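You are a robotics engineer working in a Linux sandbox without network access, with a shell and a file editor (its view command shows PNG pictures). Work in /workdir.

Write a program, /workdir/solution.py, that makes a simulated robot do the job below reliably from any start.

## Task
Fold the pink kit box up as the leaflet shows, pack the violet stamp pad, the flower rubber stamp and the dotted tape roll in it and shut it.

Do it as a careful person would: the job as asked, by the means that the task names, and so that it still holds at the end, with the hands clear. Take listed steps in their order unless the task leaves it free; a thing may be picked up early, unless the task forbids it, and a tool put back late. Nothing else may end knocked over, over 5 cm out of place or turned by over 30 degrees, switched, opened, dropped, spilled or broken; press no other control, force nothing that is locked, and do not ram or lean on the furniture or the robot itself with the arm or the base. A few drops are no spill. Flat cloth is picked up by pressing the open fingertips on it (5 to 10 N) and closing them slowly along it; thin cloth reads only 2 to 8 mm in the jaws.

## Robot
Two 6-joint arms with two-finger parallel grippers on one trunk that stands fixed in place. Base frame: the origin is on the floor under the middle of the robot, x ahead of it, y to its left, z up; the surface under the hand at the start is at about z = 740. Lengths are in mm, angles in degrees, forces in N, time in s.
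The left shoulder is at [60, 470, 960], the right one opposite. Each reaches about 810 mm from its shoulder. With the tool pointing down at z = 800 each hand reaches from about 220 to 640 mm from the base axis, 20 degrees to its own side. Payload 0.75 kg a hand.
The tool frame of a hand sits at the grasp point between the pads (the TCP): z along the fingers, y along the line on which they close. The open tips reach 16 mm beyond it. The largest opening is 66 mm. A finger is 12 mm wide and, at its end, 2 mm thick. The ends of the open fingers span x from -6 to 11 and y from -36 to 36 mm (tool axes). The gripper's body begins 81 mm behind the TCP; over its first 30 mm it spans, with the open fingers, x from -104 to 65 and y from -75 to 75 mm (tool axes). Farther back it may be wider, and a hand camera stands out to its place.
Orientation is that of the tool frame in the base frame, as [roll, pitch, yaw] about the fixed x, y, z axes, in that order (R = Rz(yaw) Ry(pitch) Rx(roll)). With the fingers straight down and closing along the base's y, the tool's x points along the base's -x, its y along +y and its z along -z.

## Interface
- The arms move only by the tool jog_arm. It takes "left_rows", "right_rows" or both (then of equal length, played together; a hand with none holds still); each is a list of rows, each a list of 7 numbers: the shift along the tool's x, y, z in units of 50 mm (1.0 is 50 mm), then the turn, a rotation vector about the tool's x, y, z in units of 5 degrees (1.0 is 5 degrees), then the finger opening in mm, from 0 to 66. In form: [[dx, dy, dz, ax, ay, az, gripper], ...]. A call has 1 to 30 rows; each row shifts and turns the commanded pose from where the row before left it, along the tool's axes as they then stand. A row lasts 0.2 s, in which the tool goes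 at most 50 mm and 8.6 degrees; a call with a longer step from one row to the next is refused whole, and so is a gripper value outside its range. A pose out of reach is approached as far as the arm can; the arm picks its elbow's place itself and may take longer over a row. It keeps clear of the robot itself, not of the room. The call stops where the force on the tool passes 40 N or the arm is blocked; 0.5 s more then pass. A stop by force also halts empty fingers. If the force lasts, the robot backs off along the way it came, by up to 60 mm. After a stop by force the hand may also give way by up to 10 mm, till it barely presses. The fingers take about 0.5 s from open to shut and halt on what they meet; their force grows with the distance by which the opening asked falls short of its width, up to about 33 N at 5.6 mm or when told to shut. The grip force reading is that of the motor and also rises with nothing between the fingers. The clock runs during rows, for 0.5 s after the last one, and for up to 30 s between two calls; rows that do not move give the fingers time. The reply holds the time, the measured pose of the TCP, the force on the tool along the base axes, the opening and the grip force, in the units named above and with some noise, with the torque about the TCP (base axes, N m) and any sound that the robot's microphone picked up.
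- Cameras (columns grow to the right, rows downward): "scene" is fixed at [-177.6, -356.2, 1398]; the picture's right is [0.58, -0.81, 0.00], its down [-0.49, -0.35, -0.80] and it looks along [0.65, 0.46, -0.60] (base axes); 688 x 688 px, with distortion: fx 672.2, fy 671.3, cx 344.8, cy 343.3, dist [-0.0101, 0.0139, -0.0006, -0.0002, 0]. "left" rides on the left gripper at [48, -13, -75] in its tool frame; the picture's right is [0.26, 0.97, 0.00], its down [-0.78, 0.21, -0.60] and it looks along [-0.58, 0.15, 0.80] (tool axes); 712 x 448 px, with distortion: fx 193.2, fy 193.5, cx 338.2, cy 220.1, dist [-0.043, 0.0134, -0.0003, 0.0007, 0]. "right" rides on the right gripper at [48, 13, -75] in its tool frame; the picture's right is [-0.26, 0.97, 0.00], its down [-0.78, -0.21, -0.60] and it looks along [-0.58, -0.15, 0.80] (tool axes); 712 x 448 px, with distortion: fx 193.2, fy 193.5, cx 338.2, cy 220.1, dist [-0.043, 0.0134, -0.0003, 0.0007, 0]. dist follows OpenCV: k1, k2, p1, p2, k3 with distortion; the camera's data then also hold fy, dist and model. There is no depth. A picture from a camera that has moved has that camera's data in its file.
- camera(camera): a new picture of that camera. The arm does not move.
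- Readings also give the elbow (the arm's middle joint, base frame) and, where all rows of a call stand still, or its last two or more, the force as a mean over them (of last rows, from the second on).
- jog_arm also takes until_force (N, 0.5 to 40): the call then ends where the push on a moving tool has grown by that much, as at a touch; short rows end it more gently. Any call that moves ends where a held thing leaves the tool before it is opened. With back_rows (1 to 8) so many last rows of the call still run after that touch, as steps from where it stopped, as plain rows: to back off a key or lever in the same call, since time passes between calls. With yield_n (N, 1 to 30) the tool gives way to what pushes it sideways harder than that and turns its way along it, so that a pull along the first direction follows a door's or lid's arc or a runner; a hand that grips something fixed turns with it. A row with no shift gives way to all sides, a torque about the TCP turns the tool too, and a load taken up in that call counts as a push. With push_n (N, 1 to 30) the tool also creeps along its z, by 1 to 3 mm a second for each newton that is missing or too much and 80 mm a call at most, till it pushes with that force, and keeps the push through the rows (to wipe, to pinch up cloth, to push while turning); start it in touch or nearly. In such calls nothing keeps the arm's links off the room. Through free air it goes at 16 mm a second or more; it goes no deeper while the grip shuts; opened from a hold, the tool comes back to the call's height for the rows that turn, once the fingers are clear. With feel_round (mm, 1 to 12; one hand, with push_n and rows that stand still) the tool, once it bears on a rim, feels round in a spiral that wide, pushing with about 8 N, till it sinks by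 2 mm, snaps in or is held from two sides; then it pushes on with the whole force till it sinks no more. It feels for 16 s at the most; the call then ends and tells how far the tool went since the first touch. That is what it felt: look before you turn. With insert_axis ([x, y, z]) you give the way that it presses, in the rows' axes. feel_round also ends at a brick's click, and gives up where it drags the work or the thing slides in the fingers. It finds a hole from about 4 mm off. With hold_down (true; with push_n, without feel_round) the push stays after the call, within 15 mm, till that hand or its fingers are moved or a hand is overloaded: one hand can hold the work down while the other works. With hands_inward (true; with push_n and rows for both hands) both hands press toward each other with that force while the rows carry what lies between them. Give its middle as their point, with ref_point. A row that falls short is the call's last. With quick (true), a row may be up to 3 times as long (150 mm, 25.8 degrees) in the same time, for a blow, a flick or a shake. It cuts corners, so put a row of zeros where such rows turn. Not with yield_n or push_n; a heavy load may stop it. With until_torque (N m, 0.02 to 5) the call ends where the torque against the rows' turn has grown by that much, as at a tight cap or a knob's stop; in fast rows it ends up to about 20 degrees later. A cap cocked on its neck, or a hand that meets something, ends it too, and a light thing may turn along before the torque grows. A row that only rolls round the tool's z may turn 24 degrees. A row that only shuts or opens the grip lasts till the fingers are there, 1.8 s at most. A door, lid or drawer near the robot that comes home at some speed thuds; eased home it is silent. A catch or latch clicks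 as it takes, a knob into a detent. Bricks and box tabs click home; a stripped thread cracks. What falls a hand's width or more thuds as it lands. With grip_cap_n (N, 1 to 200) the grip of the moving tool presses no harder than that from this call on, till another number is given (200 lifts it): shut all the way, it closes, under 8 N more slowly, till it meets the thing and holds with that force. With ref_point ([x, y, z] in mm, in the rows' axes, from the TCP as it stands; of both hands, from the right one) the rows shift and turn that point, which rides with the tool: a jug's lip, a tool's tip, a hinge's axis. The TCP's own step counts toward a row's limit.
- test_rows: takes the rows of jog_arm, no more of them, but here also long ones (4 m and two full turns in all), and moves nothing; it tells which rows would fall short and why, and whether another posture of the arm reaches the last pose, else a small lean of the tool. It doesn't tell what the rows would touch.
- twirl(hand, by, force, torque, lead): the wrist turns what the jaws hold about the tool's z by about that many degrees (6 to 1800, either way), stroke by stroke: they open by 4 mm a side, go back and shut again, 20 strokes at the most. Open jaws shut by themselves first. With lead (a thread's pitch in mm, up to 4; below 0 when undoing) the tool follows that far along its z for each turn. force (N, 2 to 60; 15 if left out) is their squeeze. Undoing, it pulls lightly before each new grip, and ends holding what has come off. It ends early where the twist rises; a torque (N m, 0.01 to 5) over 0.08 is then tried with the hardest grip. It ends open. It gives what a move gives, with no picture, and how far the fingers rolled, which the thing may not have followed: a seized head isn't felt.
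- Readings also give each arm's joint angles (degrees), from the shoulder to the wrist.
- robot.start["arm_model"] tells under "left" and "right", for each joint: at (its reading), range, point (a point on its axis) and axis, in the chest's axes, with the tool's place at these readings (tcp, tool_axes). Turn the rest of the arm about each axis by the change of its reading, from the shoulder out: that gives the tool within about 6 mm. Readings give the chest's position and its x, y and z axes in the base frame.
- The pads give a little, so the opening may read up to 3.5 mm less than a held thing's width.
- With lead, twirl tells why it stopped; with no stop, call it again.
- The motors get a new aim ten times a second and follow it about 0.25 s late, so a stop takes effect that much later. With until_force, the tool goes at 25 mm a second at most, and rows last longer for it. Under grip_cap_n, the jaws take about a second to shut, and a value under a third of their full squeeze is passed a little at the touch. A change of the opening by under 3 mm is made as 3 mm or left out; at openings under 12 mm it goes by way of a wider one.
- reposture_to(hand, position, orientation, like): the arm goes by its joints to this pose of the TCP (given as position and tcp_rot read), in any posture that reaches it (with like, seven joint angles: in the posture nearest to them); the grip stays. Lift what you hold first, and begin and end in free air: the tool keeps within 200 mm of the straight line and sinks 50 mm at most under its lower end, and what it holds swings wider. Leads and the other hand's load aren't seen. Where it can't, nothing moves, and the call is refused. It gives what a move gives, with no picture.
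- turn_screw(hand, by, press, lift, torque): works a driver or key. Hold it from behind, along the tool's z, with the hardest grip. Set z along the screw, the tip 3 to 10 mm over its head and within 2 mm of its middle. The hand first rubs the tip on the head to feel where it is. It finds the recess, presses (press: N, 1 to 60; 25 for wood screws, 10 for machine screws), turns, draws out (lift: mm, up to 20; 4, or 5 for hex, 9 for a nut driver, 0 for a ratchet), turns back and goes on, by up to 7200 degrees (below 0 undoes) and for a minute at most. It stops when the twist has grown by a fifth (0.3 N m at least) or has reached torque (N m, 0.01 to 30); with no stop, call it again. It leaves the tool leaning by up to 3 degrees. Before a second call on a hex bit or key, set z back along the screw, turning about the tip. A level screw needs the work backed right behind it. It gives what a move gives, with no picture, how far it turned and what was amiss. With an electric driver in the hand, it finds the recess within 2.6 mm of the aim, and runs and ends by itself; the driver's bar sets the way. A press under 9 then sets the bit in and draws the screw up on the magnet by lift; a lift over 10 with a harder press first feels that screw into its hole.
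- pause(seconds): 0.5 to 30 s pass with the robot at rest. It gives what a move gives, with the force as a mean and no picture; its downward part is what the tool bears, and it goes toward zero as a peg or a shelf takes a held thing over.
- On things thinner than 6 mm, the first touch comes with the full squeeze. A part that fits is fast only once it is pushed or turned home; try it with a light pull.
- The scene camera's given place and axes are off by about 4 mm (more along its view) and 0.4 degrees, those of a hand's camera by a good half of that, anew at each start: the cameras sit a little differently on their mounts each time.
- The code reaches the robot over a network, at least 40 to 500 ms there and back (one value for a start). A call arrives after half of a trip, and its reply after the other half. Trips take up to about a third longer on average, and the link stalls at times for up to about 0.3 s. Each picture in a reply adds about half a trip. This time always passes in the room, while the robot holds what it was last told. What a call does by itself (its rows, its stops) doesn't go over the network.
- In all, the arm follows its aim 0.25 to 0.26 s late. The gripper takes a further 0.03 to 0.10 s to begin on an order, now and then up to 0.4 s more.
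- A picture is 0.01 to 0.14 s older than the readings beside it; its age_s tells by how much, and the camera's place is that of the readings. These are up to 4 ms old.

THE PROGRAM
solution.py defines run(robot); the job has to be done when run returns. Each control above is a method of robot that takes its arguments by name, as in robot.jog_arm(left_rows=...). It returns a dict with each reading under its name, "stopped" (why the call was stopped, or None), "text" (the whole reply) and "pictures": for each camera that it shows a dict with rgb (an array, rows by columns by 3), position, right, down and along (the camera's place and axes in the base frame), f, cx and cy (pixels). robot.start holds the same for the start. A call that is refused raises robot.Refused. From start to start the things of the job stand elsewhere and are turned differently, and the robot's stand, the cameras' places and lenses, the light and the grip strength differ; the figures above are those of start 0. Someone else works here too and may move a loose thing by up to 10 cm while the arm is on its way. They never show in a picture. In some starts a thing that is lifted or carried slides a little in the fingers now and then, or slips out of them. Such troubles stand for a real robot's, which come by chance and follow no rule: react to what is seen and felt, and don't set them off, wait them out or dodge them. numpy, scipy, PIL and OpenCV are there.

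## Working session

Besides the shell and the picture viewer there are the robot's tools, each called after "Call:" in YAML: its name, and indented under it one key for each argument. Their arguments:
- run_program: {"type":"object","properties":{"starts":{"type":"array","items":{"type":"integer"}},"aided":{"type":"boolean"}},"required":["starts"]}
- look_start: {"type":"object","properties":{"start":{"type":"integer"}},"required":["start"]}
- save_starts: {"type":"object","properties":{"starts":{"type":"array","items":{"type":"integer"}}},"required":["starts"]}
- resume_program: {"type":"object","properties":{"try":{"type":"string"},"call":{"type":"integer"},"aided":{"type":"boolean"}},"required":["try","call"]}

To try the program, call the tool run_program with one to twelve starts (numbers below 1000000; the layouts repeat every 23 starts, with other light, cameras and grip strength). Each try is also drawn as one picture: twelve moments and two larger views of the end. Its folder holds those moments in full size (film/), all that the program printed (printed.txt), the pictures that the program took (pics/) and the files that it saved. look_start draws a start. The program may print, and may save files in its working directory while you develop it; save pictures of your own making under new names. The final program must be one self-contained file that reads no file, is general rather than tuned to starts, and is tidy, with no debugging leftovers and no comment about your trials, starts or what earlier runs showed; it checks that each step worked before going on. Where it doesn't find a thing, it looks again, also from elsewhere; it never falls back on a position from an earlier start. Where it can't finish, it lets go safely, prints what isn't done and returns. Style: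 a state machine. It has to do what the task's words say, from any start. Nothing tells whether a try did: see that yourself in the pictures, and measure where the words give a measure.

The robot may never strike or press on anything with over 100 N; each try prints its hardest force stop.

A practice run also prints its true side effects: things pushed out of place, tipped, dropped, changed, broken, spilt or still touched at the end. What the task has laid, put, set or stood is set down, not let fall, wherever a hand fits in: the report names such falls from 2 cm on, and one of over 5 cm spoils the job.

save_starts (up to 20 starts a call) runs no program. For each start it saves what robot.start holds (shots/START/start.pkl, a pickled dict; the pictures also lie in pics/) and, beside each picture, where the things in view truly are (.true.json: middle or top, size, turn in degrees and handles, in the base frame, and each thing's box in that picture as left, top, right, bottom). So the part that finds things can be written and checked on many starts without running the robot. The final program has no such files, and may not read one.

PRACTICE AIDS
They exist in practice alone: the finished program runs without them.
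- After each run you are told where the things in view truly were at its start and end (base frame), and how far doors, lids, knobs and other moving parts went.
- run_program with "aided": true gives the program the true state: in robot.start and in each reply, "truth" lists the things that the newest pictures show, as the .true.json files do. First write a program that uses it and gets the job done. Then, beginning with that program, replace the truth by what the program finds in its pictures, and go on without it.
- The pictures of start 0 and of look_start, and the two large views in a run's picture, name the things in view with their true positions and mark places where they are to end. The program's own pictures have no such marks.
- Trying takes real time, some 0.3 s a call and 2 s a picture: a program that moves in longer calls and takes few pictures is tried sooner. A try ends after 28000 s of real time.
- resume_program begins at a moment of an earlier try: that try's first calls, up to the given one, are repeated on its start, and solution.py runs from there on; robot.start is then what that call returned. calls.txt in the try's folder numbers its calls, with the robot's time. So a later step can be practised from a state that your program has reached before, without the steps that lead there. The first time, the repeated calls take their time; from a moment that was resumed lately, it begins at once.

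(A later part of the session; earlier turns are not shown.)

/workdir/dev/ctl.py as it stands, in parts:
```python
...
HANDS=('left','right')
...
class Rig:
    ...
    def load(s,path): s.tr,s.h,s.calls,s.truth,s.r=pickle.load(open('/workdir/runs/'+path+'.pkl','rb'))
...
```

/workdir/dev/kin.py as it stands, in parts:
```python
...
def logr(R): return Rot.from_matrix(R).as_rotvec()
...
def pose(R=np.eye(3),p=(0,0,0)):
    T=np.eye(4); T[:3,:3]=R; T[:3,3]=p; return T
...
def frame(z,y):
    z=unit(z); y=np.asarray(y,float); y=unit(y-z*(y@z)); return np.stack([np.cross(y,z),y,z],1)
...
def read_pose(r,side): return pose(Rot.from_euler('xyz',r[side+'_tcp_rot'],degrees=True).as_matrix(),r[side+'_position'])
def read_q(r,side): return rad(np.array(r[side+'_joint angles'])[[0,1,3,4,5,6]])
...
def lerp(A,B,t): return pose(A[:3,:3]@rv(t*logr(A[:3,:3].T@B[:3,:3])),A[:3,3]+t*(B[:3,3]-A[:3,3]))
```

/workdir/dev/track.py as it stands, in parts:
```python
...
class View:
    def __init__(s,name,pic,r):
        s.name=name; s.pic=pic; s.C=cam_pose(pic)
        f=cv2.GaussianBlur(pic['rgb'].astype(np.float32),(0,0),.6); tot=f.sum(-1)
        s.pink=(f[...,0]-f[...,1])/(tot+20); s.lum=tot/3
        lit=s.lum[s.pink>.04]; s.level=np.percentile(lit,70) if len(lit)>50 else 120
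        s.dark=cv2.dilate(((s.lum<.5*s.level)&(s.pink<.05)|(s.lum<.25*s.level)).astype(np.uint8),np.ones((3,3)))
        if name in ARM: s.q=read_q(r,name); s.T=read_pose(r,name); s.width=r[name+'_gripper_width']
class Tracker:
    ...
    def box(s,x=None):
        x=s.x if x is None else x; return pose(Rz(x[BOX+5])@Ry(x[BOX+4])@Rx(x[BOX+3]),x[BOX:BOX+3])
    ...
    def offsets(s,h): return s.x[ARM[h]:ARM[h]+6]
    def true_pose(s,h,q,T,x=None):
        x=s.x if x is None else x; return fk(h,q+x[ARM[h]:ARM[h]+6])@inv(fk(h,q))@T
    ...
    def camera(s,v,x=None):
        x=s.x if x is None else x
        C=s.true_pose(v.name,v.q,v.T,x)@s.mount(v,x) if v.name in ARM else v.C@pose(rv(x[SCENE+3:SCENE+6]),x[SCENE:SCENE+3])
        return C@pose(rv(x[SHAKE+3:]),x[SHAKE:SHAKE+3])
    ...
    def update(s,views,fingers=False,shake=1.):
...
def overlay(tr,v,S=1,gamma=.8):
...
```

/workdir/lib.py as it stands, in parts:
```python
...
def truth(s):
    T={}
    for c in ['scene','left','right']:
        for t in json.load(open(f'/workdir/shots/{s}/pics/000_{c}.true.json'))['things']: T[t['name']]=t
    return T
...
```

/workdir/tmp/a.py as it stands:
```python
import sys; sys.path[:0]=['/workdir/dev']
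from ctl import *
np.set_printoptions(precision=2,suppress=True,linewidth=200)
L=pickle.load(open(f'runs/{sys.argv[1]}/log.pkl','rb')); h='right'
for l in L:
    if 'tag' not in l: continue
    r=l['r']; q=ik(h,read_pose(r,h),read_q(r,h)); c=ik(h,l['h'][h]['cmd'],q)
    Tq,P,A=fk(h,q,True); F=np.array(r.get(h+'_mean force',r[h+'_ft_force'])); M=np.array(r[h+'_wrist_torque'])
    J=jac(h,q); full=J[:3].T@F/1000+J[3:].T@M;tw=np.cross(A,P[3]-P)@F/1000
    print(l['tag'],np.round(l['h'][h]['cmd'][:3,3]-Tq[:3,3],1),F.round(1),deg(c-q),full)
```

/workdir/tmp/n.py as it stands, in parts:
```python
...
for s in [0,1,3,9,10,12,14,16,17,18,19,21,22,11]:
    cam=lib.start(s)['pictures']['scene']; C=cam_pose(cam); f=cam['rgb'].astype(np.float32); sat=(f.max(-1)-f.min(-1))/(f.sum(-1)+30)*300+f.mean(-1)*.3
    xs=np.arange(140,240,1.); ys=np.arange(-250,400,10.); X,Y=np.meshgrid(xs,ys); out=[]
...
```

Call:
run_program:
  starts: [14]

```text
start 14: the program ran to its end; ended at 81 s after 59 calls; force stops 1, the hardest at 40 N; side effects: none; picture: runs/011_start14/film.png
truly, at the start (base frame, mm): pink kit box middle [384.0, 52.0, 741.0], turned 2.0 degrees; violet stamp pad middle [471.0, -300.0, 748.0], turned -111.0 degrees; pink kit box inside top [384.0, 54.0, 743.0], turned 2.0 degrees; flower rubber stamp middle [364.0, -185.0, 749.0], turned 26.0 degrees; dotted tape roll middle [495.0, -175.0, 749.0], turned -4.0 degrees; pink kit box left side middle [268.0, 48.0, 741.0], turned to 0.0 degrees (shut 90.0, open 0.0); pink kit box left back ear middle [265.0, 144.0, 741.0], turned to 0.0 degrees (shut 90.0, open 0.0); pink kit box back wall middle [381.0, 148.0, 741.0], turned to -0.0 degrees (shut 90.0, open 0.0); pink kit box inner wall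 middle [390.0, -99.0, 741.0], turned to -0.0 degrees (shut 90.0, open 0.0); pink kit box left front ear middle [272.0, -49.0, 741.0], turned to -0.0 degrees (shut 90.0, open 0.0); pink kit box wall top middle [389.0, -72.0, 741.0], turned to -0.0 degrees (shut 90.0, open 0.0); pink kit box left lid wing middle [272.0, 239.0, 741.0], turned to 0.0 degrees (shut 90.0, open 0.0); pink kit box front wall middle [388.0, -44.0, 741.0], turned to -0.0 degrees (shut 90.0, open 0.0); pink kit box lid middle [378.0, 239.0, 741.0], turned to -0.0 degrees (shut 90.0, open 0.0); pink kit box right side middle [500.0, 56.0, 741.0], turned to 0.0 degrees (shut 90.0, open 0.0); pink kit box right back ear middle [497.0, 152.0, 741.0], turned to 0.0 degrees (shut 90.0, open 0.0)
truly, at the end (base frame, mm): pink kit box middle [384.0, 52.0, 741.0], turned 2.0 degrees; violet stamp pad middle [471.0, -300.0, 748.0], turned -111.0 degrees; pink kit box inside top [384.0, 54.0, 743.0], turned 2.0 degrees; flower rubber stamp middle [364.0, -185.0, 749.0], turned 26.0 degrees; dotted tape roll middle [495.0, -175.0, 749.0], turned -4.0 degrees; pink kit box inner wall middle [390.0, -99.0, 741.0], turned to -0.0 degrees (shut 90.0, open 0.0); pink kit box wall top middle [389.0, -72.0, 741.0], turned to -0.0 degrees (shut 90.0, open 0.0); pink kit box left front ear middle [272.0, -49.0, 741.0], turned to -0.0 degrees (shut 90.0, open 0.0); pink kit box front wall middle [388.0, -44.0, 741.0], turned to -0.0 degrees (shut 90.0, open 0.0); pink kit box left side middle [268.0, 48.0, 741.0], turned to 0.0 degrees (shut 90.0, open 0.0); pink kit box left back ear middle [265.0, 144.0, 741.0], turned to 0.0 degrees (shut 90.0, open 0.0); pink kit box right front ear middle [504.0, -41.0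, 741.0], turned to -0.0 degrees (shut 90.0, open 0.0); pink kit box back wall middle [381.0, 148.0, 741.0], turned to -0.0 degrees (shut 90.0, open 0.0); pink kit box left lid wing middle [272.0, 239.0, 741.0], turned to 0.0 degrees (shut 90.0, open 0.0); pink kit box lid middle [378.0, 239.0, 741.0], turned to -0.0 degrees (shut 90.0, open 0.0); pink kit box right side middle [500.0, 56.0, 741.0], turned to 0.0 degrees (shut 90.0, open 0.0)
truly, parts that move: pink kit box left side turns from 90 (shut) to 0 (open) degrees: 0 at the start, 0 to 0 on the way, 0 at the end; pink kit box left back ear turns from 90 (shut) to 0 (open) degrees: 0 at the start, 0 to 0 on the way, 0 at the end; pink kit box back wall turns from 90 (shut) to 0 (open) degrees: -0 at the start, -0 to -0 on the way, -0 at the end; pink kit box inner wall turns from 90 (shut) to 0 (open) degrees: -0 at the start, -0 to -0 on the way, -0 at the end; pink kit box left front ear turns from 90 (shut) to 0 (open) degrees: -0 at the start, -0 to -0 on the way, -0 at the end; pink kit box wall top turns from 90 (shut) to 0 (open) degrees: -0 at the start, -0 to -0 on the way, -0 at the end; pink kit box left lid wing turns from 90 (shut) to 0 (open) degrees: 0 at the start, 0 to 0 on the way, 0 at the end; pink kit box front wall turns from 90 (shut) to 0 (open) degrees: -0 at the start, -0 to -0 on the way, -0 at the end
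   STOPPED 30 stopped in row 1 (right hand): the force on the tool passed its limit at 40 N (the readings are from after the stop); the commanded pose is now the measured one
```

```bash
cd /workdir; python3 tmp/a.py $(ls runs | tail -1)
```

```text
down [-4.3 -5.  -5.3] [1.  0.8 3.6] [-0.05  0.52  0.77 -0.86 -0.35  0.93] [ 0.02 -1.22 -1.05  0.02 -0.12  0.  ]
down [-4.4 -4.7 -4.5] [1.  0.9 3.3] [ 0.07  0.43  0.69 -1.15 -0.15  1.31] [ 0.07 -1.22 -1.09  0.03 -0.21  0.  ]
down [-3.9 -4.7 -4.6] [0.5 0.8 3.6] [-0.02  0.44  0.75 -1.07 -0.44  1.17] [ 0.15 -1.23 -0.9   0.01 -0.11 -0.02]
down [-3.9 -4.1 -4.4] [ 0.2 -0.1  3.4] [ 0.07  0.44  0.67 -1.07 -0.37  1.16] [-0.03 -1.04 -0.53 -0.04  0.01 -0.04]
down [-3.9 -4.3 -4.6] [ 1.  -0.1  3.6] [ 0.02  0.51  0.62 -1.02 -0.28  1.06] [-0.21 -1.21 -0.86 -0.09 -0.09 -0.01]
down [-3.9 -4.2 -4.5] [-0.2 -0.1  3.5] [ 0.05  0.47  0.67 -1.1  -0.39  1.18] [ 0.01 -1.03 -0.42  0.02  0.07 -0.01]
down [-3.9 -4.1 -3.8] [-0.1 -0.5  3.9] [ 0.07  0.35  0.66 -1.11 -0.26  1.2 ] [-0.1  -1.11 -0.4  -0.02  0.09 -0.01]
down [-3.5 -4.4 -3.9] [ 0.6 -0.2  3.7] [-0.02  0.39  0.61 -1.11 -0.26  1.12] [-0.13 -1.2  -0.69 -0.07 -0.04 -0.05]
down [-3.3 -3.8 -4.3] [-0.4 -0.1  3.6] [ 0.05  0.53  0.5  -1.14 -0.27  1.22] [ 0.05 -0.97 -0.28  0.03  0.14  0.  ]
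down [-3.3 -3.9 -5.4] [-2.3 -0.9 10.2] [ 0.04  0.73  0.5  -1.18 -0.48  1.24] [ 0.16 -2.6  -0.3   0.08  0.55  0.02]
down [-3.3 -3.9 -7.3] [-3.7 -2.  16. ] [ 0.04  1.09  0.49 -1.22 -0.83  1.29] [ 0.13 -4.01 -0.29  0.05  0.94 -0.01]
down [-3.4 -3.9 -9.2] [-6.7 -5.  23. ] [ 0.05  1.45  0.49 -1.27 -1.18  1.36] [-0.09 -5.41  0.52 -0.    1.67 -0.02]
side [-0.2 -1.5 -9.1] [-11.5  -8.6  26. ] [ 0.05  1.75 -0.22 -1.11 -1.    1.2 ] [-0.14 -5.37  2.6  -0.07  2.65 -0.08]
side [ 2.8  0.8 -8.8] [-16.  -10.8  31.3] [ 0.07  1.84 -0.49 -1.09 -1.55  1.19] [ 0.07 -6.03  4.11 -0.02  3.69 -0.08]
side [ 0.1 -0.   0.1] [ 1.5 -0.2  0.6] [-0.01 -0.01 -0.02  0.    0.03 -0.01] [-0.34 -0.31 -0.51 -0.09 -0.11 -0.  ]
side [-5.  -3.1 -9.4] [-1.9 -2.9 26.1] [-0.03  1.43  0.55  0.18 -1.1  -0.15] [-0.37 -7.2  -2.08 -0.18  0.91 -0.09]
side [-8.  -5.5 -9.3] [ 0.8 -0.6 24.3] [-0.01  1.27  0.81 -0.03 -0.43  0.07] [-0.3  -7.51 -3.62 -0.12 -0.01 -0.01]
side [-10.9  -7.8  -9.6] [ 3.9  2.1 18.3] [-0.05  1.17  1.06  0.05  0.14 -0.14] [-0.14 -6.59 -4.76 -0.07 -0.97 -0.01]
side [-14.  -10.1 -10. ] [ 7.9  4.3 13.2] [-0.08  1.01  1.53  0.13  0.35 -0.13] [-0.25 -5.89 -6.09 -0.12 -1.85 -0.02]
side [-4.7 -3.  -9.7] [-6.1 -4.9 23.5] [-0.02  1.71  0.    0.19 -0.19 -0.16] [-0.13 -5.95 -0.08 -0.15  1.27 -0.1 ]
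side [-10.4   4.8  -9.7] [ 0.1 -9.5 23. ] [ 1.67  1.67  0.07  0.28 -0.23  0.75] [-2.5  -6.22 -1.1  -0.76  0.96 -0.13]
side [-16.1  12.5  -9.5] [  2.9 -15.   23.3] [ 3.25  1.62  0.1   0.73 -0.26  0.92] [-4.44 -6.31 -0.88 -1.34  1.1  -0.22]
side [-21.6  20.1  -9.6] [  6.2 -19.3  22.5] [ 4.78  1.69 -0.02  1.28 -0.18  0.94] [-6.25 -6.11 -0.86 -1.81  1.18 -0.21]
side [-4.6 -3.3 -9.5] [-4.  -3.2 22.1] [-0.    1.64  0.08 -0.11 -0.26  0.04] [-0.15 -5.89 -0.96 -0.04  0.92  0.  ]
side [  0.9 -11.   -9.3] [-8.2  1.7 23.3] [-1.5   1.64  0.01 -0.87 -0.22  0.15] [ 1.86 -6.15 -0.83  0.59  0.96  0.12]
side [  6.7 -18.9  -9.2] [-14.1   4.8  24.4] [-3.1   1.69 -0.12 -1.35 -0.21 -0.13] [ 3.72 -5.92  0.39  1.16  1.5   0.19]
side [ 12.  -26.1  -9.1] [-19.3   8.4  25.9] [-4.53  1.71 -0.18 -1.96 -0.45 -0.09] [ 5.63 -5.89  1.31  1.69  2.06  0.22]
side [-5.  -3.3 -9.2] [-1.7 -2.3 25.4] [ 0.11  1.47  0.37 -0.49 -0.66  0.91] [-0.22 -7.13 -2.26 -0.18  0.72 -0.12]
free [5.9 4.  6.5] [ 0.1 -0.4 -5.8] [ 0.07 -0.3  -1.23 -0.15  0.63 -0.05] [-0.15  1.77  1.31 -0.07  0.03  0.02]
```

```bash
cd /workdir; cat > tmp/a2.py <<'E'
import sys; sys.path[:0]=['/workdir/dev']
from ctl import *
np.set_printoptions(precision=2,suppress=True,linewidth=200)
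for run in ('009_start14','009_start4'):
  L=[l for l in pickle.load(open(f'runs/{run}/log.pkl','rb')) if 'tag' in l and l['tag']!='start']
  for h in HANDS:
    E=[];T=[];R=[]
    for l in L:
        r=l['r']; q=ik(h,read_pose(r,h),read_q(r,h)); c=ik(h,l['h'][h]['cmd'],q)
        Tq,P,A=fk(h,q,True); F=np.array(r.get(h+'_mean force',r[h+'_ft_force'])); M=np.array(r[h+'_wrist_torque'])
        tw=np.cross(A,P[3]-P)@F/1000
        E.append(deg(c-q)); T.append(np.r_[tw[:3],A[3:]@M]); R.append([np.hypot(*(p-P[0])[:2]) for p in (P[2],P[3],Tq[:3,3])])
    E,T,R=map(np.array,(E,T,R)); sg=np.array([1,1,-1,1,1,1])
    for k in range(3):
        a=17*k+np.array([5,6,7,8]); b=17*k+np.array([13,14,15,16])
        print(run[-2:],h[0],R[17*k].round(),'half',(E[b].mean(0)-E[a].mean(0))/2*sg,'tau+',np.where(sg>0,T[b].mean(0),T[a].mean(0)),'tau-',np.where(sg>0,T[a].mean(0),T[b].mean(0)))
E
python3 tmp/a2.py
```

```text
14 l [ 50. 301. 295.] half [0.23 0.44 0.51 0.2  0.12 0.11] tau+ [-0.31 -0.69 -1.16 -0.07 -0.07 -0.08] tau- [0.37 1.25 1.46 0.07 0.06 0.09]
14 l [171. 422. 449.] half [0.26 0.69 0.57 0.05 0.15 0.21] tau+ [-0.28 -1.05 -1.09 -0.11 -0.08 -0.12] tau- [0.28 1.95 1.49 0.07 0.08 0.06]
14 l [193. 396. 520.] half [ 0.21  0.69  0.47  0.54  0.08 -0.43] tau+ [-0.09 -1.61 -0.76 -0.08 -0.09 -0.08] tau- [0.04 2.44 0.99 0.01 0.13 0.01]
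14 r [ 50. 301. 296.] half [0.2  0.51 0.43 0.14 0.11 0.13] tau+ [-0.24 -0.69 -0.97 -0.08 -0.07 -0.06] tau- [0.26 1.39 1.14 0.08 0.14 0.07]
14 r [170. 422. 450.] half [0.21 0.71 0.52 0.1  0.25 0.09] tau+ [-0.24 -1.1  -0.97 -0.09 -0.07 -0.08] tau- [0.17 1.99 1.14 0.09 0.14 0.09]
14 r [193. 397. 522.] half [ 0.22  0.65  0.38 -0.12  0.14  0.19] tau+ [ 0.01 -1.71 -0.56 -0.   -0.08  0.  ] tau- [0.14 2.46 0.66 0.   0.09 0.  ]
t4 l [ 49. 300. 296.] half [0.18 0.46 0.46 0.12 0.16 0.1 ] tau+ [-0.31 -0.71 -1.05 -0.11 -0.1  -0.12] tau- [0.24 1.25 1.36 0.07 0.11 0.05]
t4 l [170. 422. 450.] half [0.27 0.71 0.62 0.13 0.24 0.22] tau+ [-0.27 -1.09 -1.02 -0.1  -0.1  -0.1 ] tau- [0.3  1.93 1.31 0.1  0.11 0.1 ]
t4 l [191. 394. 520.] half [ 0.24  0.68  0.37  1.12  0.07 -0.9 ] tau+ [-0.13 -1.62 -0.81 -0.09 -0.11 -0.1 ] tau- [0.14 2.29 0.77 0.02 0.1  0.03]
t4 r [ 50. 302. 295.] half [ 0.11  0.41  0.53  0.24  0.25 -0.05] tau+ [-0.21 -0.64 -1.1  -0.07 -0.05 -0.05] tau- [0.27 1.31 1.34 0.12 0.12 0.13]
t4 r [171. 423. 450.] half [0.24 0.63 0.45 0.1  0.05 0.26] tau+ [-0.19 -1.06 -1.05 -0.07 -0.09 -0.07] tau- [0.27 1.92 1.37 0.08 0.13 0.1 ]
t4 r [192. 397. 521.] half [ 0.18  0.63  0.42  0.31  0.16 -0.26] tau+ [-0.01 -1.75 -0.75 -0.02 -0.1  -0.02] tau- [0.12 2.24 0.73 0.04 0.1  0.04]
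```

```bash
cd /workdir; cat > dev/ctl.py <<'E'
from track import *
import os
np.set_printoptions(precision=1,suppress=True,linewidth=200)
KP=np.array([73,276,260,62,100,60.])
HANDS=('left','right'); Z3=np.zeros(3)
def tool(p,az,tilt,roll): return pose(Rz(rad(az))@Ry(rad(90-tilt))@Rx(rad(roll))@TOOL0,p)
def at(R,p,point): return pose(R,np.asarray(p,float)-R@np.asarray(point,float))
def slack(q,way):
    """How far the command has to lead a joint that moves the given way."""
    out=UP[0]*np.cos(q[1])+UP[1]*np.sin(q[1])
    return rad(np.array([.22,.36+.0017*abs(out),.48,.13,.13,.13])*way+[0,-.1-.0007*out,-.07,0,0,0])
class Hand:
    def __init__(s,name,r):
        s.name=name; s.cmd=read_pose(r,name); s.goal=read_q(r,name); s.pull=s.goal.copy(); s.way=np.zeros(6); s.run=np.zeros(6)
        s.grip=float(np.clip(r[name+'_gripper_width'],0,66)); s.force=Z3
class Rig:
    def __init__(s,robot):
        s.robot=robot; s.r=robot.start; s.tr=Tracker(); s.h={h:Hand(h,s.r) for h in HANDS}; s.truth={}; s.log=[]; s.calls=0; s.nviews=0
    def q(s,h):
        q=read_q(s.r,h); p=ik(h,read_pose(s.r,h),q); return p if p is not None and np.abs(p-q).max()<.005 else q
    def now(s,h): return s.tr.true_pose(h,read_q(s.r,h),read_pose(s.r,h))
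    def aim(s,h): return fk(h,s.h[h].goal+s.tr.offsets(h))
    def force(s,h): return np.array(s.r.get(h+'_mean force',s.r[h+'_ft_force']))
    def width(s,h): return s.r[h+'_gripper_width']
    def joints(s,h,T,near=None):
        o=s.tr.offsets(h); q=ik(h,T,(s.h[h].goal if near is None else near)+o)
        if q is None: raise ValueError(f'{h} cannot reach {T[:3,3]}')
        return q-o
    def play(s,tracks,free=False,**kw):
        """tracks: hand -> list of (joints, grip, force)."""
        n=max(len(t) for t in tracks.values()); rows={}
        for h,t in tracks.items():
            H=s.h[h]; out=[]
            for q,g,F in list(t)+[t[-1]]*(n-len(t)):
                H.goal=q; H.grip=g; H.force=np.asarray(F,float)
                Jv=jac(h,q); Jv=Jv[:3]+np.cross(Jv[3:].T,fk(h,q)[:3,2]*16).T; c=q+Jv.T@H.force/1000/KP
                d=c-H.pull; moved=np.abs(d)>rad(.04); way=np.where(moved,np.sign(d),H.way)
                H.run=np.where(way==H.way,H.run,0)+np.abs(d)*moved; H.way=way; H.pull=np.where(moved,c,H.pull)
                out.append((fk(h,c+slack(q,way)),g))
            rows[h]=out
        seq=[]; prev={h:s.h[h].cmd for h in rows}
        for i in range(n):
            k=1
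            for h in rows:
                D=inv(prev[h])@rows[h][i][0]; k=max(k,int(np.linalg.norm(D[:3,3])/49)+1,int(deg(np.linalg.norm(logr(D[:3,:3])))/8.4)+1)
            for j in range(k): seq.append({h:(lerp(prev[h],rows[h][i][0],(j+1)/k),rows[h][i][1]) for h in rows})
            prev={h:rows[h][i][0] for h in rows}
        for i in range(0,len(seq),30):
            args={}
            for h in rows:
                H=s.h[h]; args[h+'_rows']=[]
                for st in seq[i:i+30]:
                    T,g=st[h]; D=inv(H.cmd)@T; H.cmd=T; args[h+'_rows'].append([*map(float,D[:3,3]/50),*map(float,deg(logr(D[:3,:3]))/5),float(g)])
            s.r=s.robot.jog_arm(**args,**kw); s.calls+=1
            s.log.append(dict(r={k:v for k,v in s.r.items() if k not in('pictures','truth')},h={h:dict(s.h[h].__dict__) for h in HANDS}))
            for k,v in s.r.items():
                if 'sound' in k or 'hear' in k: print('   SOUND',s.calls,k,v)
            if s.r['stopped']:
                print('   STOPPED',s.calls,s.r['stopped'][:100])
                for h in rows: H=s.h[h]; H.cmd=read_pose(s.r,h); H.goal=s.q(h); H.pull=H.goal.copy(); H.way[:]=0; H.run[:]=0
                return False
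        if free:
            for h in rows: s.learn(h)
        return True
    def learn(s,h,gain=.8):
        """After a move through free air: put the joints' miss down to our record of the commanded pose."""
        H=s.h[h]; q=ik(h,read_pose(s.r,h),H.goal); q=read_q(s.r,h) if q is None else q
        e=H.goal-q
        if np.abs(e[[3,5]]).max()>rad(.8): e[[3,5]]=e[[3,5]].sum()/2*np.cos(q[4])
        e=np.where(H.run>rad(.1),e,0); D=inv(fk(h,H.goal))@fk(h,H.goal-gain*e); H.cmd=H.cmd@D; H.pull=H.pull-gain*e
    def line(s,h,goals,grip=None,force=None,step=15,turn=6,ease=True):
        H=s.h[h]; A=s.aim(h); q=H.goal; out=[]; goals=goals if isinstance(goals,list) else [goals]
        for k,B in enumerate(goals):
            d=np.linalg.norm(A[:3,3]-B[:3,3]); n=int(np.ceil(max(d/step,deg(np.linalg.norm(logr(A[:3,:3].T@B[:3,:3])))/turn,1)))
            ts=[(i+1)/n for i in range(n)]
            if ease and k==len(goals)-1 and d/n>5: ts.insert(-1,1-.3/n)
            for t in ts: q=s.joints(h,lerp(A,B,t),q); out.append((q,H.grip if grip is None else grip,Z3 if force is None else force))
            A=B
        return out
    def swing(s,h,T,grip=None):
        H=s.h[h]; q=s.joints(h,T); n=max(1,int(np.ceil((np.abs(q-H.goal)/rad([3,3,3,6,6,7])).max())))
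        return [(H.goal+(q-H.goal)*t/n,H.grip if grip is None else grip,Z3) for t in [*range(1,n),n-.4,n-.1,n]]
    def go(s,h,goals,free=False,**kw): return s.play({h:s.line(h,goals,**kw)},free)
    def miss(s,h,point=(0,0,16)): return app(s.now(h),point)-app(s.aim(h),point)
    def settle(s,h,tol=.7,tries=3):
        H=s.h[h]
        for _ in range(tries):
            if np.linalg.norm(s.miss(h))<tol: return True
            H.pull=s.q(h); H.run[:]=0; s.play({h:[(H.goal,H.grip,H.force)]},free=True)
        return np.linalg.norm(s.miss(h))<tol
    def look(s,c,track=True,**kw):
        r=s.robot.camera(camera=c); s.calls+=1; v=View(c,r['pictures'][c],s.r); s.nviews+=1
        for t in r.get('truth',[]): s.truth[t['name'].replace('pink kit box ','')]=t
        s.log.append(dict(cam=c,pic=v.pic,truth=r.get('truth'),r={k:v for k,v in s.r.items() if k not in('pictures','truth')},x=s.tr.x.copy(),P=s.tr.P.copy(),call=s.calls))
        if track:
            s.tr.update([v],**kw); cv2.imwrite(f'v{s.calls:04d}_{c}.jpg',overlay(s.tr,v))
        else: cv2.imwrite(f'v{s.calls:04d}_{c}.jpg',(255*(v.pic['rgb'][...,::-1]/255.)**.8).astype(np.uint8))
        return v
    def mark(s,name):
        pickle.dump((s.tr,s.h,s.calls,s.truth,s.r),open(f'mark_{name}.pkl','wb')); print('MARK',name,'call',s.calls,'time',s.r['time'])
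    def load(s,path): s.tr,s.h,s.calls,s.truth,s.r=pickle.load(open('/workdir/runs/'+path+'.pkl','rb'))
    def save(s): pickle.dump(s.log,open('log.pkl','wb'))
    def B(s): return s.tr.box()
    def now_ang(s): return {k:t['now'] for k,t in s.truth.items() if abs(t.get('now',0))>.4}
PARK={'left':tool([280,400,1020],-20,0,0),'right':tool([280,-400,1020],20,0,0)}
def calibrate(g):
    g.play({h:g.swing(h,PARK[h]) for h in HANDS},True)
    v=g.look('scene',track=False); b=g.truth['pink kit box']; g.tr.x[BOX:BOX+2]=b['centre'][:2]; g.tr.x[BOX+5]=rad(b['yaw']); g.tr.update([v])
    for h,sg in (('left',1),('right',-1)):
        for p,az,tilt,roll in [([340,110*sg+40,940],-50*sg,0,0),([400,30*sg+40,880],-60*sg,25,50*sg),([330,40+60*sg,870],-80*sg,20,-50*sg),([420,100*sg+20,860],-30*sg,10,0)]:
            g.play({h:g.swing(h,tool(p,az,tilt,roll))},True); m=g.miss(h); g.settle(h,tries=1); m2=g.miss(h); v=g.look(h,fingers=True); print(h,v.good,v.found,m,m2)
        g.play({h:g.swing(h,PARK[h])},True)
E
cat > solution.py <<'E'
import sys; sys.path.insert(0,'/workdir/dev')
from ctl import *
def run(robot):
    g=Rig(robot)
    try: work(g)
    finally: g.save()
def work(g):
    calibrate(g); g.mark('cal')
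    h='right'; B=g.B(); W=lambda *p: app(B,p); Rb=B[:3,:3]; y=-20
    RR=lambda lean: Rb@Ry(rad(lean))@Rx(rad(20))@frame([0,0,-1],[-1,0,0])
    tin=lambda w:[9,-w/2-1,16]; tout=lambda w:[9,w/2,16]
    def show(tag):
        T=inv(B)@g.now(h); w=g.width(h); print(tag,app(T,tin(w)),app(T,tout(w)),w,g.r[h+'_gripper_force'],g.force(h),g.now_ang(),g.truth['pink kit box']['centre'])
    R=RR(-4); x=-79
    g.play({h:g.swing(h,at(R,W(x,y,50),tin(66)))},True)
    g.go(h,at(R,W(x,y,10),tin(66)),True); show('a'); g.settle(h); g.look(h); B=g.B(); show('b')
    for z in (6,4,3,2,1,0,-1):
        g.go(h,at(R,W(x,y,z),tin(66))); show(z)
    g.look(h,track=False); g.mark('down')
    for w in (63,60,57,54):
        g.go(h,at(R,W(x,y,-1),tin(w)),grip=w); g.look(h,track=False); show(w)
    g.mark('pinch')
    for lean in (0,5,10,20,30):
        g.go(h,at(RR(lean),W(x-4,y,-1),tin(w)),turn=2.5); g.look(h,track=False); show(lean)
    g.mark('up')
    g.go(h,at(RR(lean),W(x-4,y,-1),tin(66)),grip=66); g.look(h,track=False); show('open')
    g.go(h,at(RR(lean),W(x-4,y,40),tin(66))); g.look(h,track=False); show('away')
E
```

```text
(no output)
```

Call:
run_program:
  starts: [14]
  aided: true

```text
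start 14: the program ran to its end; ended at 89 s after 64 calls; force stops 0; side effects: none; picture: runs/012_start14/film.png
truly, at the start (base frame, mm): pink kit box middle [384.0, 52.0, 741.0], turned 2.0 degrees; violet stamp pad middle [471.0, -300.0, 748.0], turned -111.0 degrees; pink kit box inside top [384.0, 54.0, 743.0], turned 2.0 degrees; flower rubber stamp middle [364.0, -185.0, 749.0], turned 26.0 degrees; dotted tape roll middle [495.0, -175.0, 749.0], turned -4.0 degrees; pink kit box left side middle [268.0, 48.0, 741.0], turned to 0.0 degrees (shut 90.0, open 0.0); pink kit box left back ear middle [265.0, 144.0, 741.0], turned to 0.0 degrees (shut 90.0, open 0.0); pink kit box back wall middle [381.0, 148.0, 741.0], turned to -0.0 degrees (shut 90.0, open 0.0); pink kit box inner wall middle [390.0, -99.0, 741.0], turned to -0.0 degrees (shut 90.0, open 0.0); pink kit box left front ear middle [272.0, -49.0, 741.0], turned to -0.0 degrees (shut 90.0, open 0.0); pink kit box wall top middle [389.0, -72.0, 741.0], turned to -0.0 degrees (shut 90.0, open 0.0); pink kit box left lid wing middle [272.0, 239.0, 741.0], turned to 0.0 degrees (shut 90.0, open 0.0); pink kit box front wall middle [388.0, -44.0, 741.0], turned to -0.0 degrees (shut 90.0, open 0.0); pink kit box lid middle [378.0, 239.0, 741.0], turned to -0.0 degrees (shut 90.0, open 0.0); pink kit box right side middle [500.0, 56.0, 741.0], turned to 0.0 degrees (shut 90.0, open 0.0); pink kit box right back ear middle [497.0, 152.0, 741.0], turned to 0.0 degrees (shut 90.0, open 0.0)
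truly, at the end (base frame, mm): pink kit box middle [388.0, 53.0, 742.0], turned 2.0 degrees; violet stamp pad middle [471.0, -300.0, 748.0], turned -111.0 degrees; pink kit box inside top [388.0, 54.0, 743.0], turned 2.0 degrees; flower rubber stamp middle [364.0, -185.0, 749.0], turned 26.0 degrees; dotted tape roll middle [495.0, -175.0, 749.0], turned -4.0 degrees; pink kit box left side middle [272.0, 48.0, 742.0], turned to 0.1 degrees (shut 90.0, open 0.0); pink kit box left front ear middle [276.0, -50.0, 742.0], turned to 0.1 degrees (shut 90.0, open 0.0); pink kit box left back ear middle [268.0, 143.0, 742.0], turned to 0.0 degrees (shut 90.0, open 0.0); pink kit box front wall middle [392.0, -44.0, 742.0], turned to 0.0 degrees (shut 90.0, open 0.0); pink kit box wall top middle [393.0, -72.0, 742.0], turned to -0.0 degrees (shut 90.0, open 0.0); pink kit box back wall middle [384.0, 149.0, 742.0], turned to -0.0 degrees (shut 90.0, open 0.0); pink kit box inner wall middle [394.0, -99.0, 742.0], turned to -0.0 degrees (shut 90.0, open 0.0); pink kit box left lid wing middle [274.0, 238.0, 742.0], turned to 0.0 degrees (shut 90.0, open 0.0); pink kit box right side middle [504.0, 57.0, 742.0], turned to 0.0 degrees (shut 90.0, open 0.0); pink kit box lid middle [380.0, 240.0, 741.0], turned to 0.0 degrees (shut 90.0, open 0.0); pink kit box right front ear middle [508.0, -40.0, 742.0], turned to 0.0 degrees (shut 90.0, open 0.0)
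truly, parts that move: pink kit box left side turns from 90 (shut) to 0 (open) degrees: 0 at the start, 0 to 0.1 on the way, 0.1 at the end; pink kit box left back ear turns from 90 (shut) to 0 (open) degrees: 0 at the start, 0 to 0 on the way, 0 at the end; pink kit box back wall turns from 90 (shut) to 0 (open) degrees: -0 at the start, -0 to -0 on the way, -0 at the end; pink kit box inner wall turns from 90 (shut) to 0 (open) degrees: -0 at the start, -0 to -0 on the way, -0 at the end; pink kit box left front ear turns from 90 (shut) to 0 (open) degrees: -0 at the start, -0 to 0.1 on the way, 0.1 at the end; pink kit box wall top turns from 90 (shut) to 0 (open) degrees: -0 at the start, -0 to -0 on the way, -0 at the end; pink kit box left lid wing turns from 90 (shut) to 0 (open) degrees: 0 at the start, 0 to 0 on the way, 0 at the end; pink kit box front wall turns from 90 (shut) to 0 (open) degrees: -0 at the start, -0 to -0 on the way, 0 at the end
left 266 268 [ 0.1 -2.3  0.8] [-0.7 -1.6 -0.9]
left 125 150 [-2.8 -1.2 -1. ] [-2.1 -0.2 -0.4]
left 196 199 [ 0.9 -1.3  0.8] [0.1 0.2 0.8]
left 133 171 [-0.9 -1.  -0.2] [ 0.4 -0.2 -0.3]
right 241 241 [ 0.8 -0.5 -1.2] [-0.4  0.8 -1.3]
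right 175 212 [ 0.5 -1.  -1.3] [-1.  -0.8 -1.4]
right 239 245 [0.7 0.7 0.7] [0.2 0.9 0.8]
right 114 129 [-0.6  0.4 -0.1] [ 0.5 -0.2 -0.5]
MARK cal call 28 time 53.4
a [-80.9 -19.9   9.8] [-147.7  -20.4    5.3] 65.9 0.1 [0.2 1.4 3.2] {} [384.0, 52.0, 741.0]
b [-80.2 -18.7  11.8] [-146.9  -19.     7.3] 65.9 0.0 [ 0.4  2.3 -5.8] {} [384.0, 52.0, 741.0]
6 [-77.8 -19.7   7.6] [-144.5  -19.6    2.3] 65.9 0.0 [-1.8 -6.2  3.7] {} [384.0, 52.0, 741.0]
4 [-77.7 -19.6   6.4] [-144.4  -19.5    1.1] 65.9 0.0 [-3.5 -7.4  6.4] {} [384.0, 52.0, 741.0]
3 [-77.6 -19.5   6.4] [-144.3  -19.4    1.1] 65.9 0.1 [-2.3 -8.5  8.2] {} [384.0, 52.0, 741.0]
2 [-77.6 -19.5   6.4] [-144.3  -19.4    1.1] 65.9 0.0 [ -3.6 -10.9  10. ] {} [384.0, 52.0, 741.0]
1 [-77.6 -19.5   6.4] [-144.3  -19.4    1.1] 65.9 0.0 [ -3.6 -10.3  11.3] {} [384.0, 52.0, 741.0]
0 [-77.6 -19.4   6.2] [-144.3  -19.3    1. ] 65.9 0.0 [ -4.6 -10.2  13.6] {} [384.0, 52.0, 741.0]
-1 [-77.6 -19.3   6.2] [-144.3  -19.3    1. ] 65.9 0.0 [ -4.8 -12.   13.9] {} [384.0, 52.0, 741.0]
MARK down call 42 time 70.1
63 [-79.9 -19.    5.5] [-144.1  -19.4    1. ] 63.4 2.6 [ -5.2 -12.4  12.7] {} [384.0, 52.0, 741.0]
60 [-83.2 -19.    5.1] [-144.3  -19.5    1. ] 60.2 2.4 [ -6.8 -14.7  13.5] {} [384.0, 52.0, 741.0]
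57 [-85.3 -18.2   4.6] [-144.   -19.     0.9] 57.9 2.0 [ -7.6 -12.9  13.1] {} [384.0, 52.0, 741.0]
54 [-88.  -18.3   4.7] [-143.9  -19.1    1.2] 55.0 3.2 [ -9.2 -15.5  16. ] {} [384.0, 52.0, 741.0]
MARK pinch call 50 time 76.5
0 [-86.  -16.3   3.5] [-140.8  -16.7    3.1] 53.8 0.1 [-5.5 -8.9  6.4] {} [387.0, 54.0, 741.0]
5 [-85.9 -16.2   3.8] [-140.5  -16.8    8.2] 53.8 0.1 [-6.9 -9.   8.4] {} [387.0, 54.0, 741.0]
10 [-85.9 -16.1   4. ] [-140.   -16.7   13.2] 53.8 0.1 [-6.5 -8.7  6.3] {} [387.0, 54.0, 741.0]
20 [-85.8 -15.6   3.8] [-136.9  -16.    22.4] 53.4 0.0 [-7.2 -9.5  7.9] {} [387.0, 54.0, 741.0]
30 [-85.5 -15.3   4.2] [-133.1  -16.    31.3] 53.8 0.0 [-7.5 -8.7  6.1] {} [387.0, 54.0, 741.0]
MARK up call 60 time 85.4
open [-83.3 -16.1   4.6] [-141.2  -16.6   37.6] 65.6 0.1 [ 7.4 11.7 -2. ] {} [388.0, 53.0, 741.0]
away [-84.9 -20.5  38.7] [-142.6  -20.4   71.9] 65.6 0.1 [-0.2 -0.9 -6.1] {} [388.0, 53.0, 742.0]
```

```bash
cd /workdir; cat runs/$(ls runs | tail -1)/printed.txt | head -32
```

```text
left 266 268 [ 0.1 -2.3  0.8] [-0.7 -1.6 -0.9]
left 125 150 [-2.8 -1.2 -1. ] [-2.1 -0.2 -0.4]
left 196 199 [ 0.9 -1.3  0.8] [0.1 0.2 0.8]
left 133 171 [-0.9 -1.  -0.2] [ 0.4 -0.2 -0.3]
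right 241 241 [ 0.8 -0.5 -1.2] [-0.4  0.8 -1.3]
right 175 212 [ 0.5 -1.  -1.3] [-1.  -0.8 -1.4]
right 239 245 [0.7 0.7 0.7] [0.2 0.9 0.8]
right 114 129 [-0.6  0.4 -0.1] [ 0.5 -0.2 -0.5]
MARK cal call 28 time 53.4
a [-80.9 -19.9   9.8] [-147.7  -20.4    5.3] 65.9 0.1 [0.2 1.4 3.2] {} [384.0, 52.0, 741.0]
b [-80.2 -18.7  11.8] [-146.9  -19.     7.3] 65.9 0.0 [ 0.4  2.3 -5.8] {} [384.0, 52.0, 741.0]
6 [-77.8 -19.7   7.6] [-144.5  -19.6    2.3] 65.9 0.0 [-1.8 -6.2  3.7] {} [384.0, 52.0, 741.0]
4 [-77.7 -19.6   6.4] [-144.4  -19.5    1.1] 65.9 0.0 [-3.5 -7.4  6.4] {} [384.0, 52.0, 741.0]
3 [-77.6 -19.5   6.4] [-144.3  -19.4    1.1] 65.9 0.1 [-2.3 -8.5  8.2] {} [384.0, 52.0, 741.0]
2 [-77.6 -19.5   6.4] [-144.3  -19.4    1.1] 65.9 0.0 [ -3.6 -10.9  10. ] {} [384.0, 52.0, 741.0]
1 [-77.6 -19.5   6.4] [-144.3  -19.4    1.1] 65.9 0.0 [ -3.6 -10.3  11.3] {} [384.0, 52.0, 741.0]
0 [-77.6 -19.4   6.2] [-144.3  -19.3    1. ] 65.9 0.0 [ -4.6 -10.2  13.6] {} [384.0, 52.0, 741.0]
-1 [-77.6 -19.3   6.2] [-144.3  -19.3    1. ] 65.9 0.0 [ -4.8 -12.   13.9] {} [384.0, 52.0, 741.0]
MARK down call 42 time 70.1
63 [-79.9 -19.    5.5] [-144.1  -19.4    1. ] 63.4 2.6 [ -5.2 -12.4  12.7] {} [384.0, 52.0, 741.0]
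60 [-83.2 -19.    5.1] [-144.3  -19.5    1. ] 60.2 2.4 [ -6.8 -14.7  13.5] {} [384.0, 52.0, 741.0]
57 [-85.3 -18.2   4.6] [-144.   -19.     0.9] 57.9 2.0 [ -7.6 -12.9  13.1] {} [384.0, 52.0, 741.0]
54 [-88.  -18.3   4.7] [-143.9  -19.1    1.2] 55.0 3.2 [ -9.2 -15.5  16. ] {} [384.0, 52.0, 741.0]
MARK pinch call 50 time 76.5
0 [-86.  -16.3   3.5] [-140.8  -16.7    3.1] 53.8 0.1 [-5.5 -8.9  6.4] {} [387.0, 54.0, 741.0]
5 [-85.9 -16.2   3.8] [-140.5  -16.8    8.2] 53.8 0.1 [-6.9 -9.   8.4] {} [387.0, 54.0, 741.0]
10 [-85.9 -16.1   4. ] [-140.   -16.7   13.2] 53.8 0.1 [-6.5 -8.7  6.3] {} [387.0, 54.0, 741.0]
20 [-85.8 -15.6   3.8] [-136.9  -16.    22.4] 53.4 0.0 [-7.2 -9.5  7.9] {} [387.0, 54.0, 741.0]
30 [-85.5 -15.3   4.2] [-133.1  -16.    31.3] 53.8 0.0 [-7.5 -8.7  6.1] {} [387.0, 54.0, 741.0]
MARK up call 60 time 85.4
open [-83.3 -16.1   4.6] [-141.2  -16.6   37.6] 65.6 0.1 [ 7.4 11.7 -2. ] {} [388.0, 53.0, 741.0]
away [-84.9 -20.5  38.7] [-142.6  -20.4   71.9] 65.6 0.1 [-0.2 -0.9 -6.1] {} [388.0, 53.0, 742.0]
```

```bash
cd /workdir; cat > solution.py <<'E'
import sys; sys.path.insert(0,'/workdir/dev')
from ctl import *
def run(robot):
    g=Rig(robot)
    try: work(g)
    finally: g.save()
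def work(g):
    g.load('012_start14/mark_down')
    h='right'; B=g.B(); W=lambda *p: app(B,p); Rb=B[:3,:3]; y=-20
    RR=lambda lean: Rb@Ry(rad(lean))@Rx(rad(20))@frame([0,0,-1],[-1,0,0])
    tin=lambda w:[9,-w/2-1,16]; tout=lambda w:[9,w/2,16]
    def show(tag):
        g.look(h,track=False); T=inv(B)@g.now(h); w=g.width(h); print(tag,app(T,tin(w)),app(T,tout(w)),w,g.r[h+'_gripper_force'],g.force(h),g.now_ang(),g.truth['pink kit box']['centre'])
    R=RR(-4)
    g.go(h,at(R,W(-144,y,1.3),tout(66))); show('ease')
    g.go(h,at(R,W(-138,y,1.3),tout(66)),step=2); show('slide')
    x=app(inv(B)@g.now(h),tin(66))[0]
    g.go(h,at(RR(-1),W(x,y,3.8),tin(66)),force=[0,0,-6]); show('land')
    g.mark('land')
    for w,lean in ((62,-1),(59,1),(59,5),(56,10),(56,20),(56,30),(56,40)):
        g.go(h,at(RR(lean),W(x-(66-w)*.6,y,3.8),tin(w)),turn=2.5,grip=w,force=[0,0,-6]); show((w,lean))
    g.mark('up')
    g.go(h,at(RR(lean),W(x-6,y,3.8),tin(66)),grip=66); show('open')
E
```

```text
(no output)
```

Call:
resume_program:
  try: "012_start14"
  call: 42
  aided: true

```text
start 14: the program ran to its end; ended at 90 s after 22 calls; force stops 0; side effects: none; picture: runs/013_start14/film.png
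truly, at the start (base frame, mm): pink kit box middle [384.0, 52.0, 741.0], turned 2.0 degrees; violet stamp pad middle [471.0, -300.0, 748.0], turned -111.0 degrees; pink kit box inside top [384.0, 54.0, 743.0], turned 2.0 degrees; flower rubber stamp middle [364.0, -185.0, 749.0], turned 26.0 degrees; dotted tape roll middle [495.0, -175.0, 749.0], turned -4.0 degrees; pink kit box left side middle [268.0, 48.0, 741.0], turned to 0.0 degrees (shut 90.0, open 0.0); pink kit box left back ear middle [265.0, 144.0, 741.0], turned to 0.0 degrees (shut 90.0, open 0.0); pink kit box back wall middle [381.0, 148.0, 741.0], turned to -0.0 degrees (shut 90.0, open 0.0); pink kit box inner wall middle [390.0, -99.0, 741.0], turned to -0.0 degrees (shut 90.0, open 0.0); pink kit box left front ear middle [272.0, -49.0, 741.0], turned to -0.0 degrees (shut 90.0, open 0.0); pink kit box wall top middle [389.0, -72.0, 741.0], turned to -0.0 degrees (shut 90.0, open 0.0); pink kit box left lid wing middle [272.0, 239.0, 741.0], turned to 0.0 degrees (shut 90.0, open 0.0); pink kit box front wall middle [388.0, -44.0, 741.0], turned to -0.0 degrees (shut 90.0, open 0.0); pink kit box lid middle [378.0, 239.0, 741.0], turned to -0.0 degrees (shut 90.0, open 0.0); pink kit box right side middle [500.0, 56.0, 741.0], turned to 0.0 degrees (shut 90.0, open 0.0); pink kit box right back ear middle [497.0, 152.0, 741.0], turned to 0.0 degrees (shut 90.0, open 0.0)
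truly, at the end (base frame, mm): pink kit box middle [382.0, 51.0, 741.0], turned 2.0 degrees; violet stamp pad middle [471.0, -300.0, 748.0], turned -111.0 degrees; pink kit box inside top [382.0, 52.0, 743.0], turned 2.0 degrees; flower rubber stamp middle [364.0, -185.0, 749.0], turned 26.0 degrees; dotted tape roll middle [495.0, -175.0, 749.0], turned -4.0 degrees; pink kit box left side middle [266.0, 46.0, 742.0], turned to 0.5 degrees (shut 90.0, open 0.0); pink kit box left front ear middle [270.0, -51.0, 742.0], turned to 0.0 degrees (shut 90.0, open 0.0); pink kit box left back ear middle [263.0, 142.0, 742.0], turned to 0.0 degrees (shut 90.0, open 0.0); pink kit box front wall middle [386.0, -46.0, 742.0], turned to 0.1 degrees (shut 90.0, open 0.0); pink kit box wall top middle [387.0, -74.0, 742.0], turned to -0.0 degrees (shut 90.0, open 0.0); pink kit box back wall middle [379.0, 147.0, 741.0], turned to -0.0 degrees (shut 90.0, open 0.0); pink kit box inner wall middle [388.0, -101.0, 742.0], turned to -0.0 degrees (shut 90.0, open 0.0); pink kit box left lid wing middle [270.0, 237.0, 742.0], turned to 0.0 degrees (shut 90.0, open 0.0); pink kit box right side middle [498.0, 55.0, 742.0], turned to 0.0 degrees (shut 90.0, open 0.0); pink kit box right front ear middle [502.0, -43.0, 742.0], turned to 0.0 degrees (shut 90.0, open 0.0); pink kit box lid middle [376.0, 238.0, 741.0], turned to 0.0 degrees (shut 90.0, open 0.0)
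truly, parts that move: pink kit box left side turns from 90 (shut) to 0 (open) degrees: 0 at the start, 0 to 2.5 on the way, 0.5 at the end; pink kit box left back ear turns from 90 (shut) to 0 (open) degrees: 0 at the start, 0 to 0 on the way, 0 at the end; pink kit box back wall turns from 90 (shut) to 0 (open) degrees: -0 at the start, -0 to -0 on the way, -0 at the end; pink kit box inner wall turns from 90 (shut) to 0 (open) degrees: -0 at the start, -0 to -0 on the way, -0 at the end; pink kit box left front ear turns from 90 (shut) to 0 (open) degrees: -0 at the start, -0 to -0 on the way, 0 at the end; pink kit box wall top turns from 90 (shut) to 0 (open) degrees: -0 at the start, -0 to -0 on the way, -0 at the end; pink kit box left lid wing turns from 90 (shut) to 0 (open) degrees: 0 at the start, 0 to 0 on the way, 0 at the end; pink kit box front wall turns from 90 (shut) to 0 (open) degrees: -0 at the start, -0 to 0.1 on the way, 0.1 at the end
ease [-77.4 -18.5   7.8] [-144.1  -18.8    2.9] 65.9 0.0 [ 1.   2.2 -4.8] {} [384.0, 52.0, 741.0]
slide [-75.4 -19.7   6. ] [-142.2  -20.     1.2] 65.9 0.1 [-5.5 -9.8  5.1] {} [384.0, 52.0, 741.0]
land [-75.3 -19.6   3.8] [-142.2  -20.     2. ] 65.9 0.0 [-3.8 -7.4  8.8] {} [384.0, 52.0, 741.0]
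MARK land call 48 time 74.9
(62, -1) [-76.4 -19.7   3.7] [-140.8  -19.9    2.2] 63.4 4.2 [4.3 6.4 8.4] {} [384.0, 52.0, 741.0]
(59, 1) [-79.5 -20.1   3.7] [-140.7  -20.5    4.3] 60.2 3.3 [-3.  -4.4  7.6] {'left side': 2.5} [384.0, 52.0, 741.0]
(59, 5) [-79.5 -20.    3.7] [-139.5  -20.2    8.6] 59.2 0.5 [-3.7 -5.9  7.3] {'left side': 0.5} [384.0, 52.0, 741.0]
(56, 10) [-80.4 -20.1   3.7] [-136.9  -20.3   13.1] 56.3 0.1 [-4.  -6.8  6.3] {'left side': 0.5} [383.0, 52.0, 741.0]
(56, 20) [-80.2 -19.6   3.7] [-133.9  -19.8   22.8] 56.0 0.0 [-5.2 -6.   9. ] {'left side': 0.5} [383.0, 52.0, 741.0]
(56, 30) [-80.1 -19.    4.1] [-129.7  -19.1   32.2] 56.0 0.1 [-5.7 -6.1  8.1] {'left side': 0.5} [383.0, 52.0, 741.0]
(56, 40) [-79.6 -18.2   4.4] [-123.4  -18.5   40.5] 55.7 0.1 [-6.1 -8.1  9.1] {'left side': 0.5} [383.0, 52.0, 741.0]
MARK up call 62 time 87.8
open [-81.2 -20.1   4.9] [-132.3  -20.    47.6] 65.6 0.2 [10.  12.3 -4.6] {'left side': 0.5} [382.0, 51.0, 741.0]
```

```bash
cd /workdir; cat > solution.py <<'E'
import sys; sys.path.insert(0,'/workdir/dev')
from ctl import *
def run(robot):
    g=Rig(robot)
    try: work(g)
    finally: g.save()
def work(g):
    g.load('012_start14/mark_down')
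    h='right'; B=g.B(); W=lambda *p: app(B,p); Rb=B[:3,:3]; y=-20
    RR=lambda lean: Rb@Ry(rad(lean))@Rx(rad(20))@frame([0,0,-1],[-1,0,0])
    tin=lambda w:[9,-w/2-1,16]; tout=lambda w:[9,w/2,16]
    def show(tag):
        g.look(h,track=False); T=inv(B)@g.now(h); w=g.width(h); print(tag,app(T,tin(w)),app(T,tout(w)),w,g.r[h+'_gripper_force'],g.force(h),g.now_ang(),g.truth['pink kit box']['centre'])
    x=-75
    g.go(h,at(RR(-4),W(-142,y,3),tout(66)))
    g.go(h,at(RR(-2.2),W(x,y,3.8),tin(66)),force=[0,0,-12]); show('land')
    g.play({h:g.line(h,at(RR(-2.2),W(x-2,y,3.8),tin(60)),grip=56,force=[0,0,-12])*3}); show('pinch')
    for w,lean in ((56,-1),(53,0),(53,1),(53,2),(53,3),(53,5),(50,8),(50,12),(50,20),(50,30)):
        x=app(inv(B)@g.now(h),tin(g.width(h)))[0]
        g.go(h,at(RR(lean),W(x,y,3.8),tin(g.width(h))),turn=2.5,grip=w,force=[0,0,-12]); show((w,lean))
    g.mark('up')
    g.go(h,at(RR(lean),W(x,y,3.8),tin(66)),grip=66); show('open')
E
```

```text
(no output)
```

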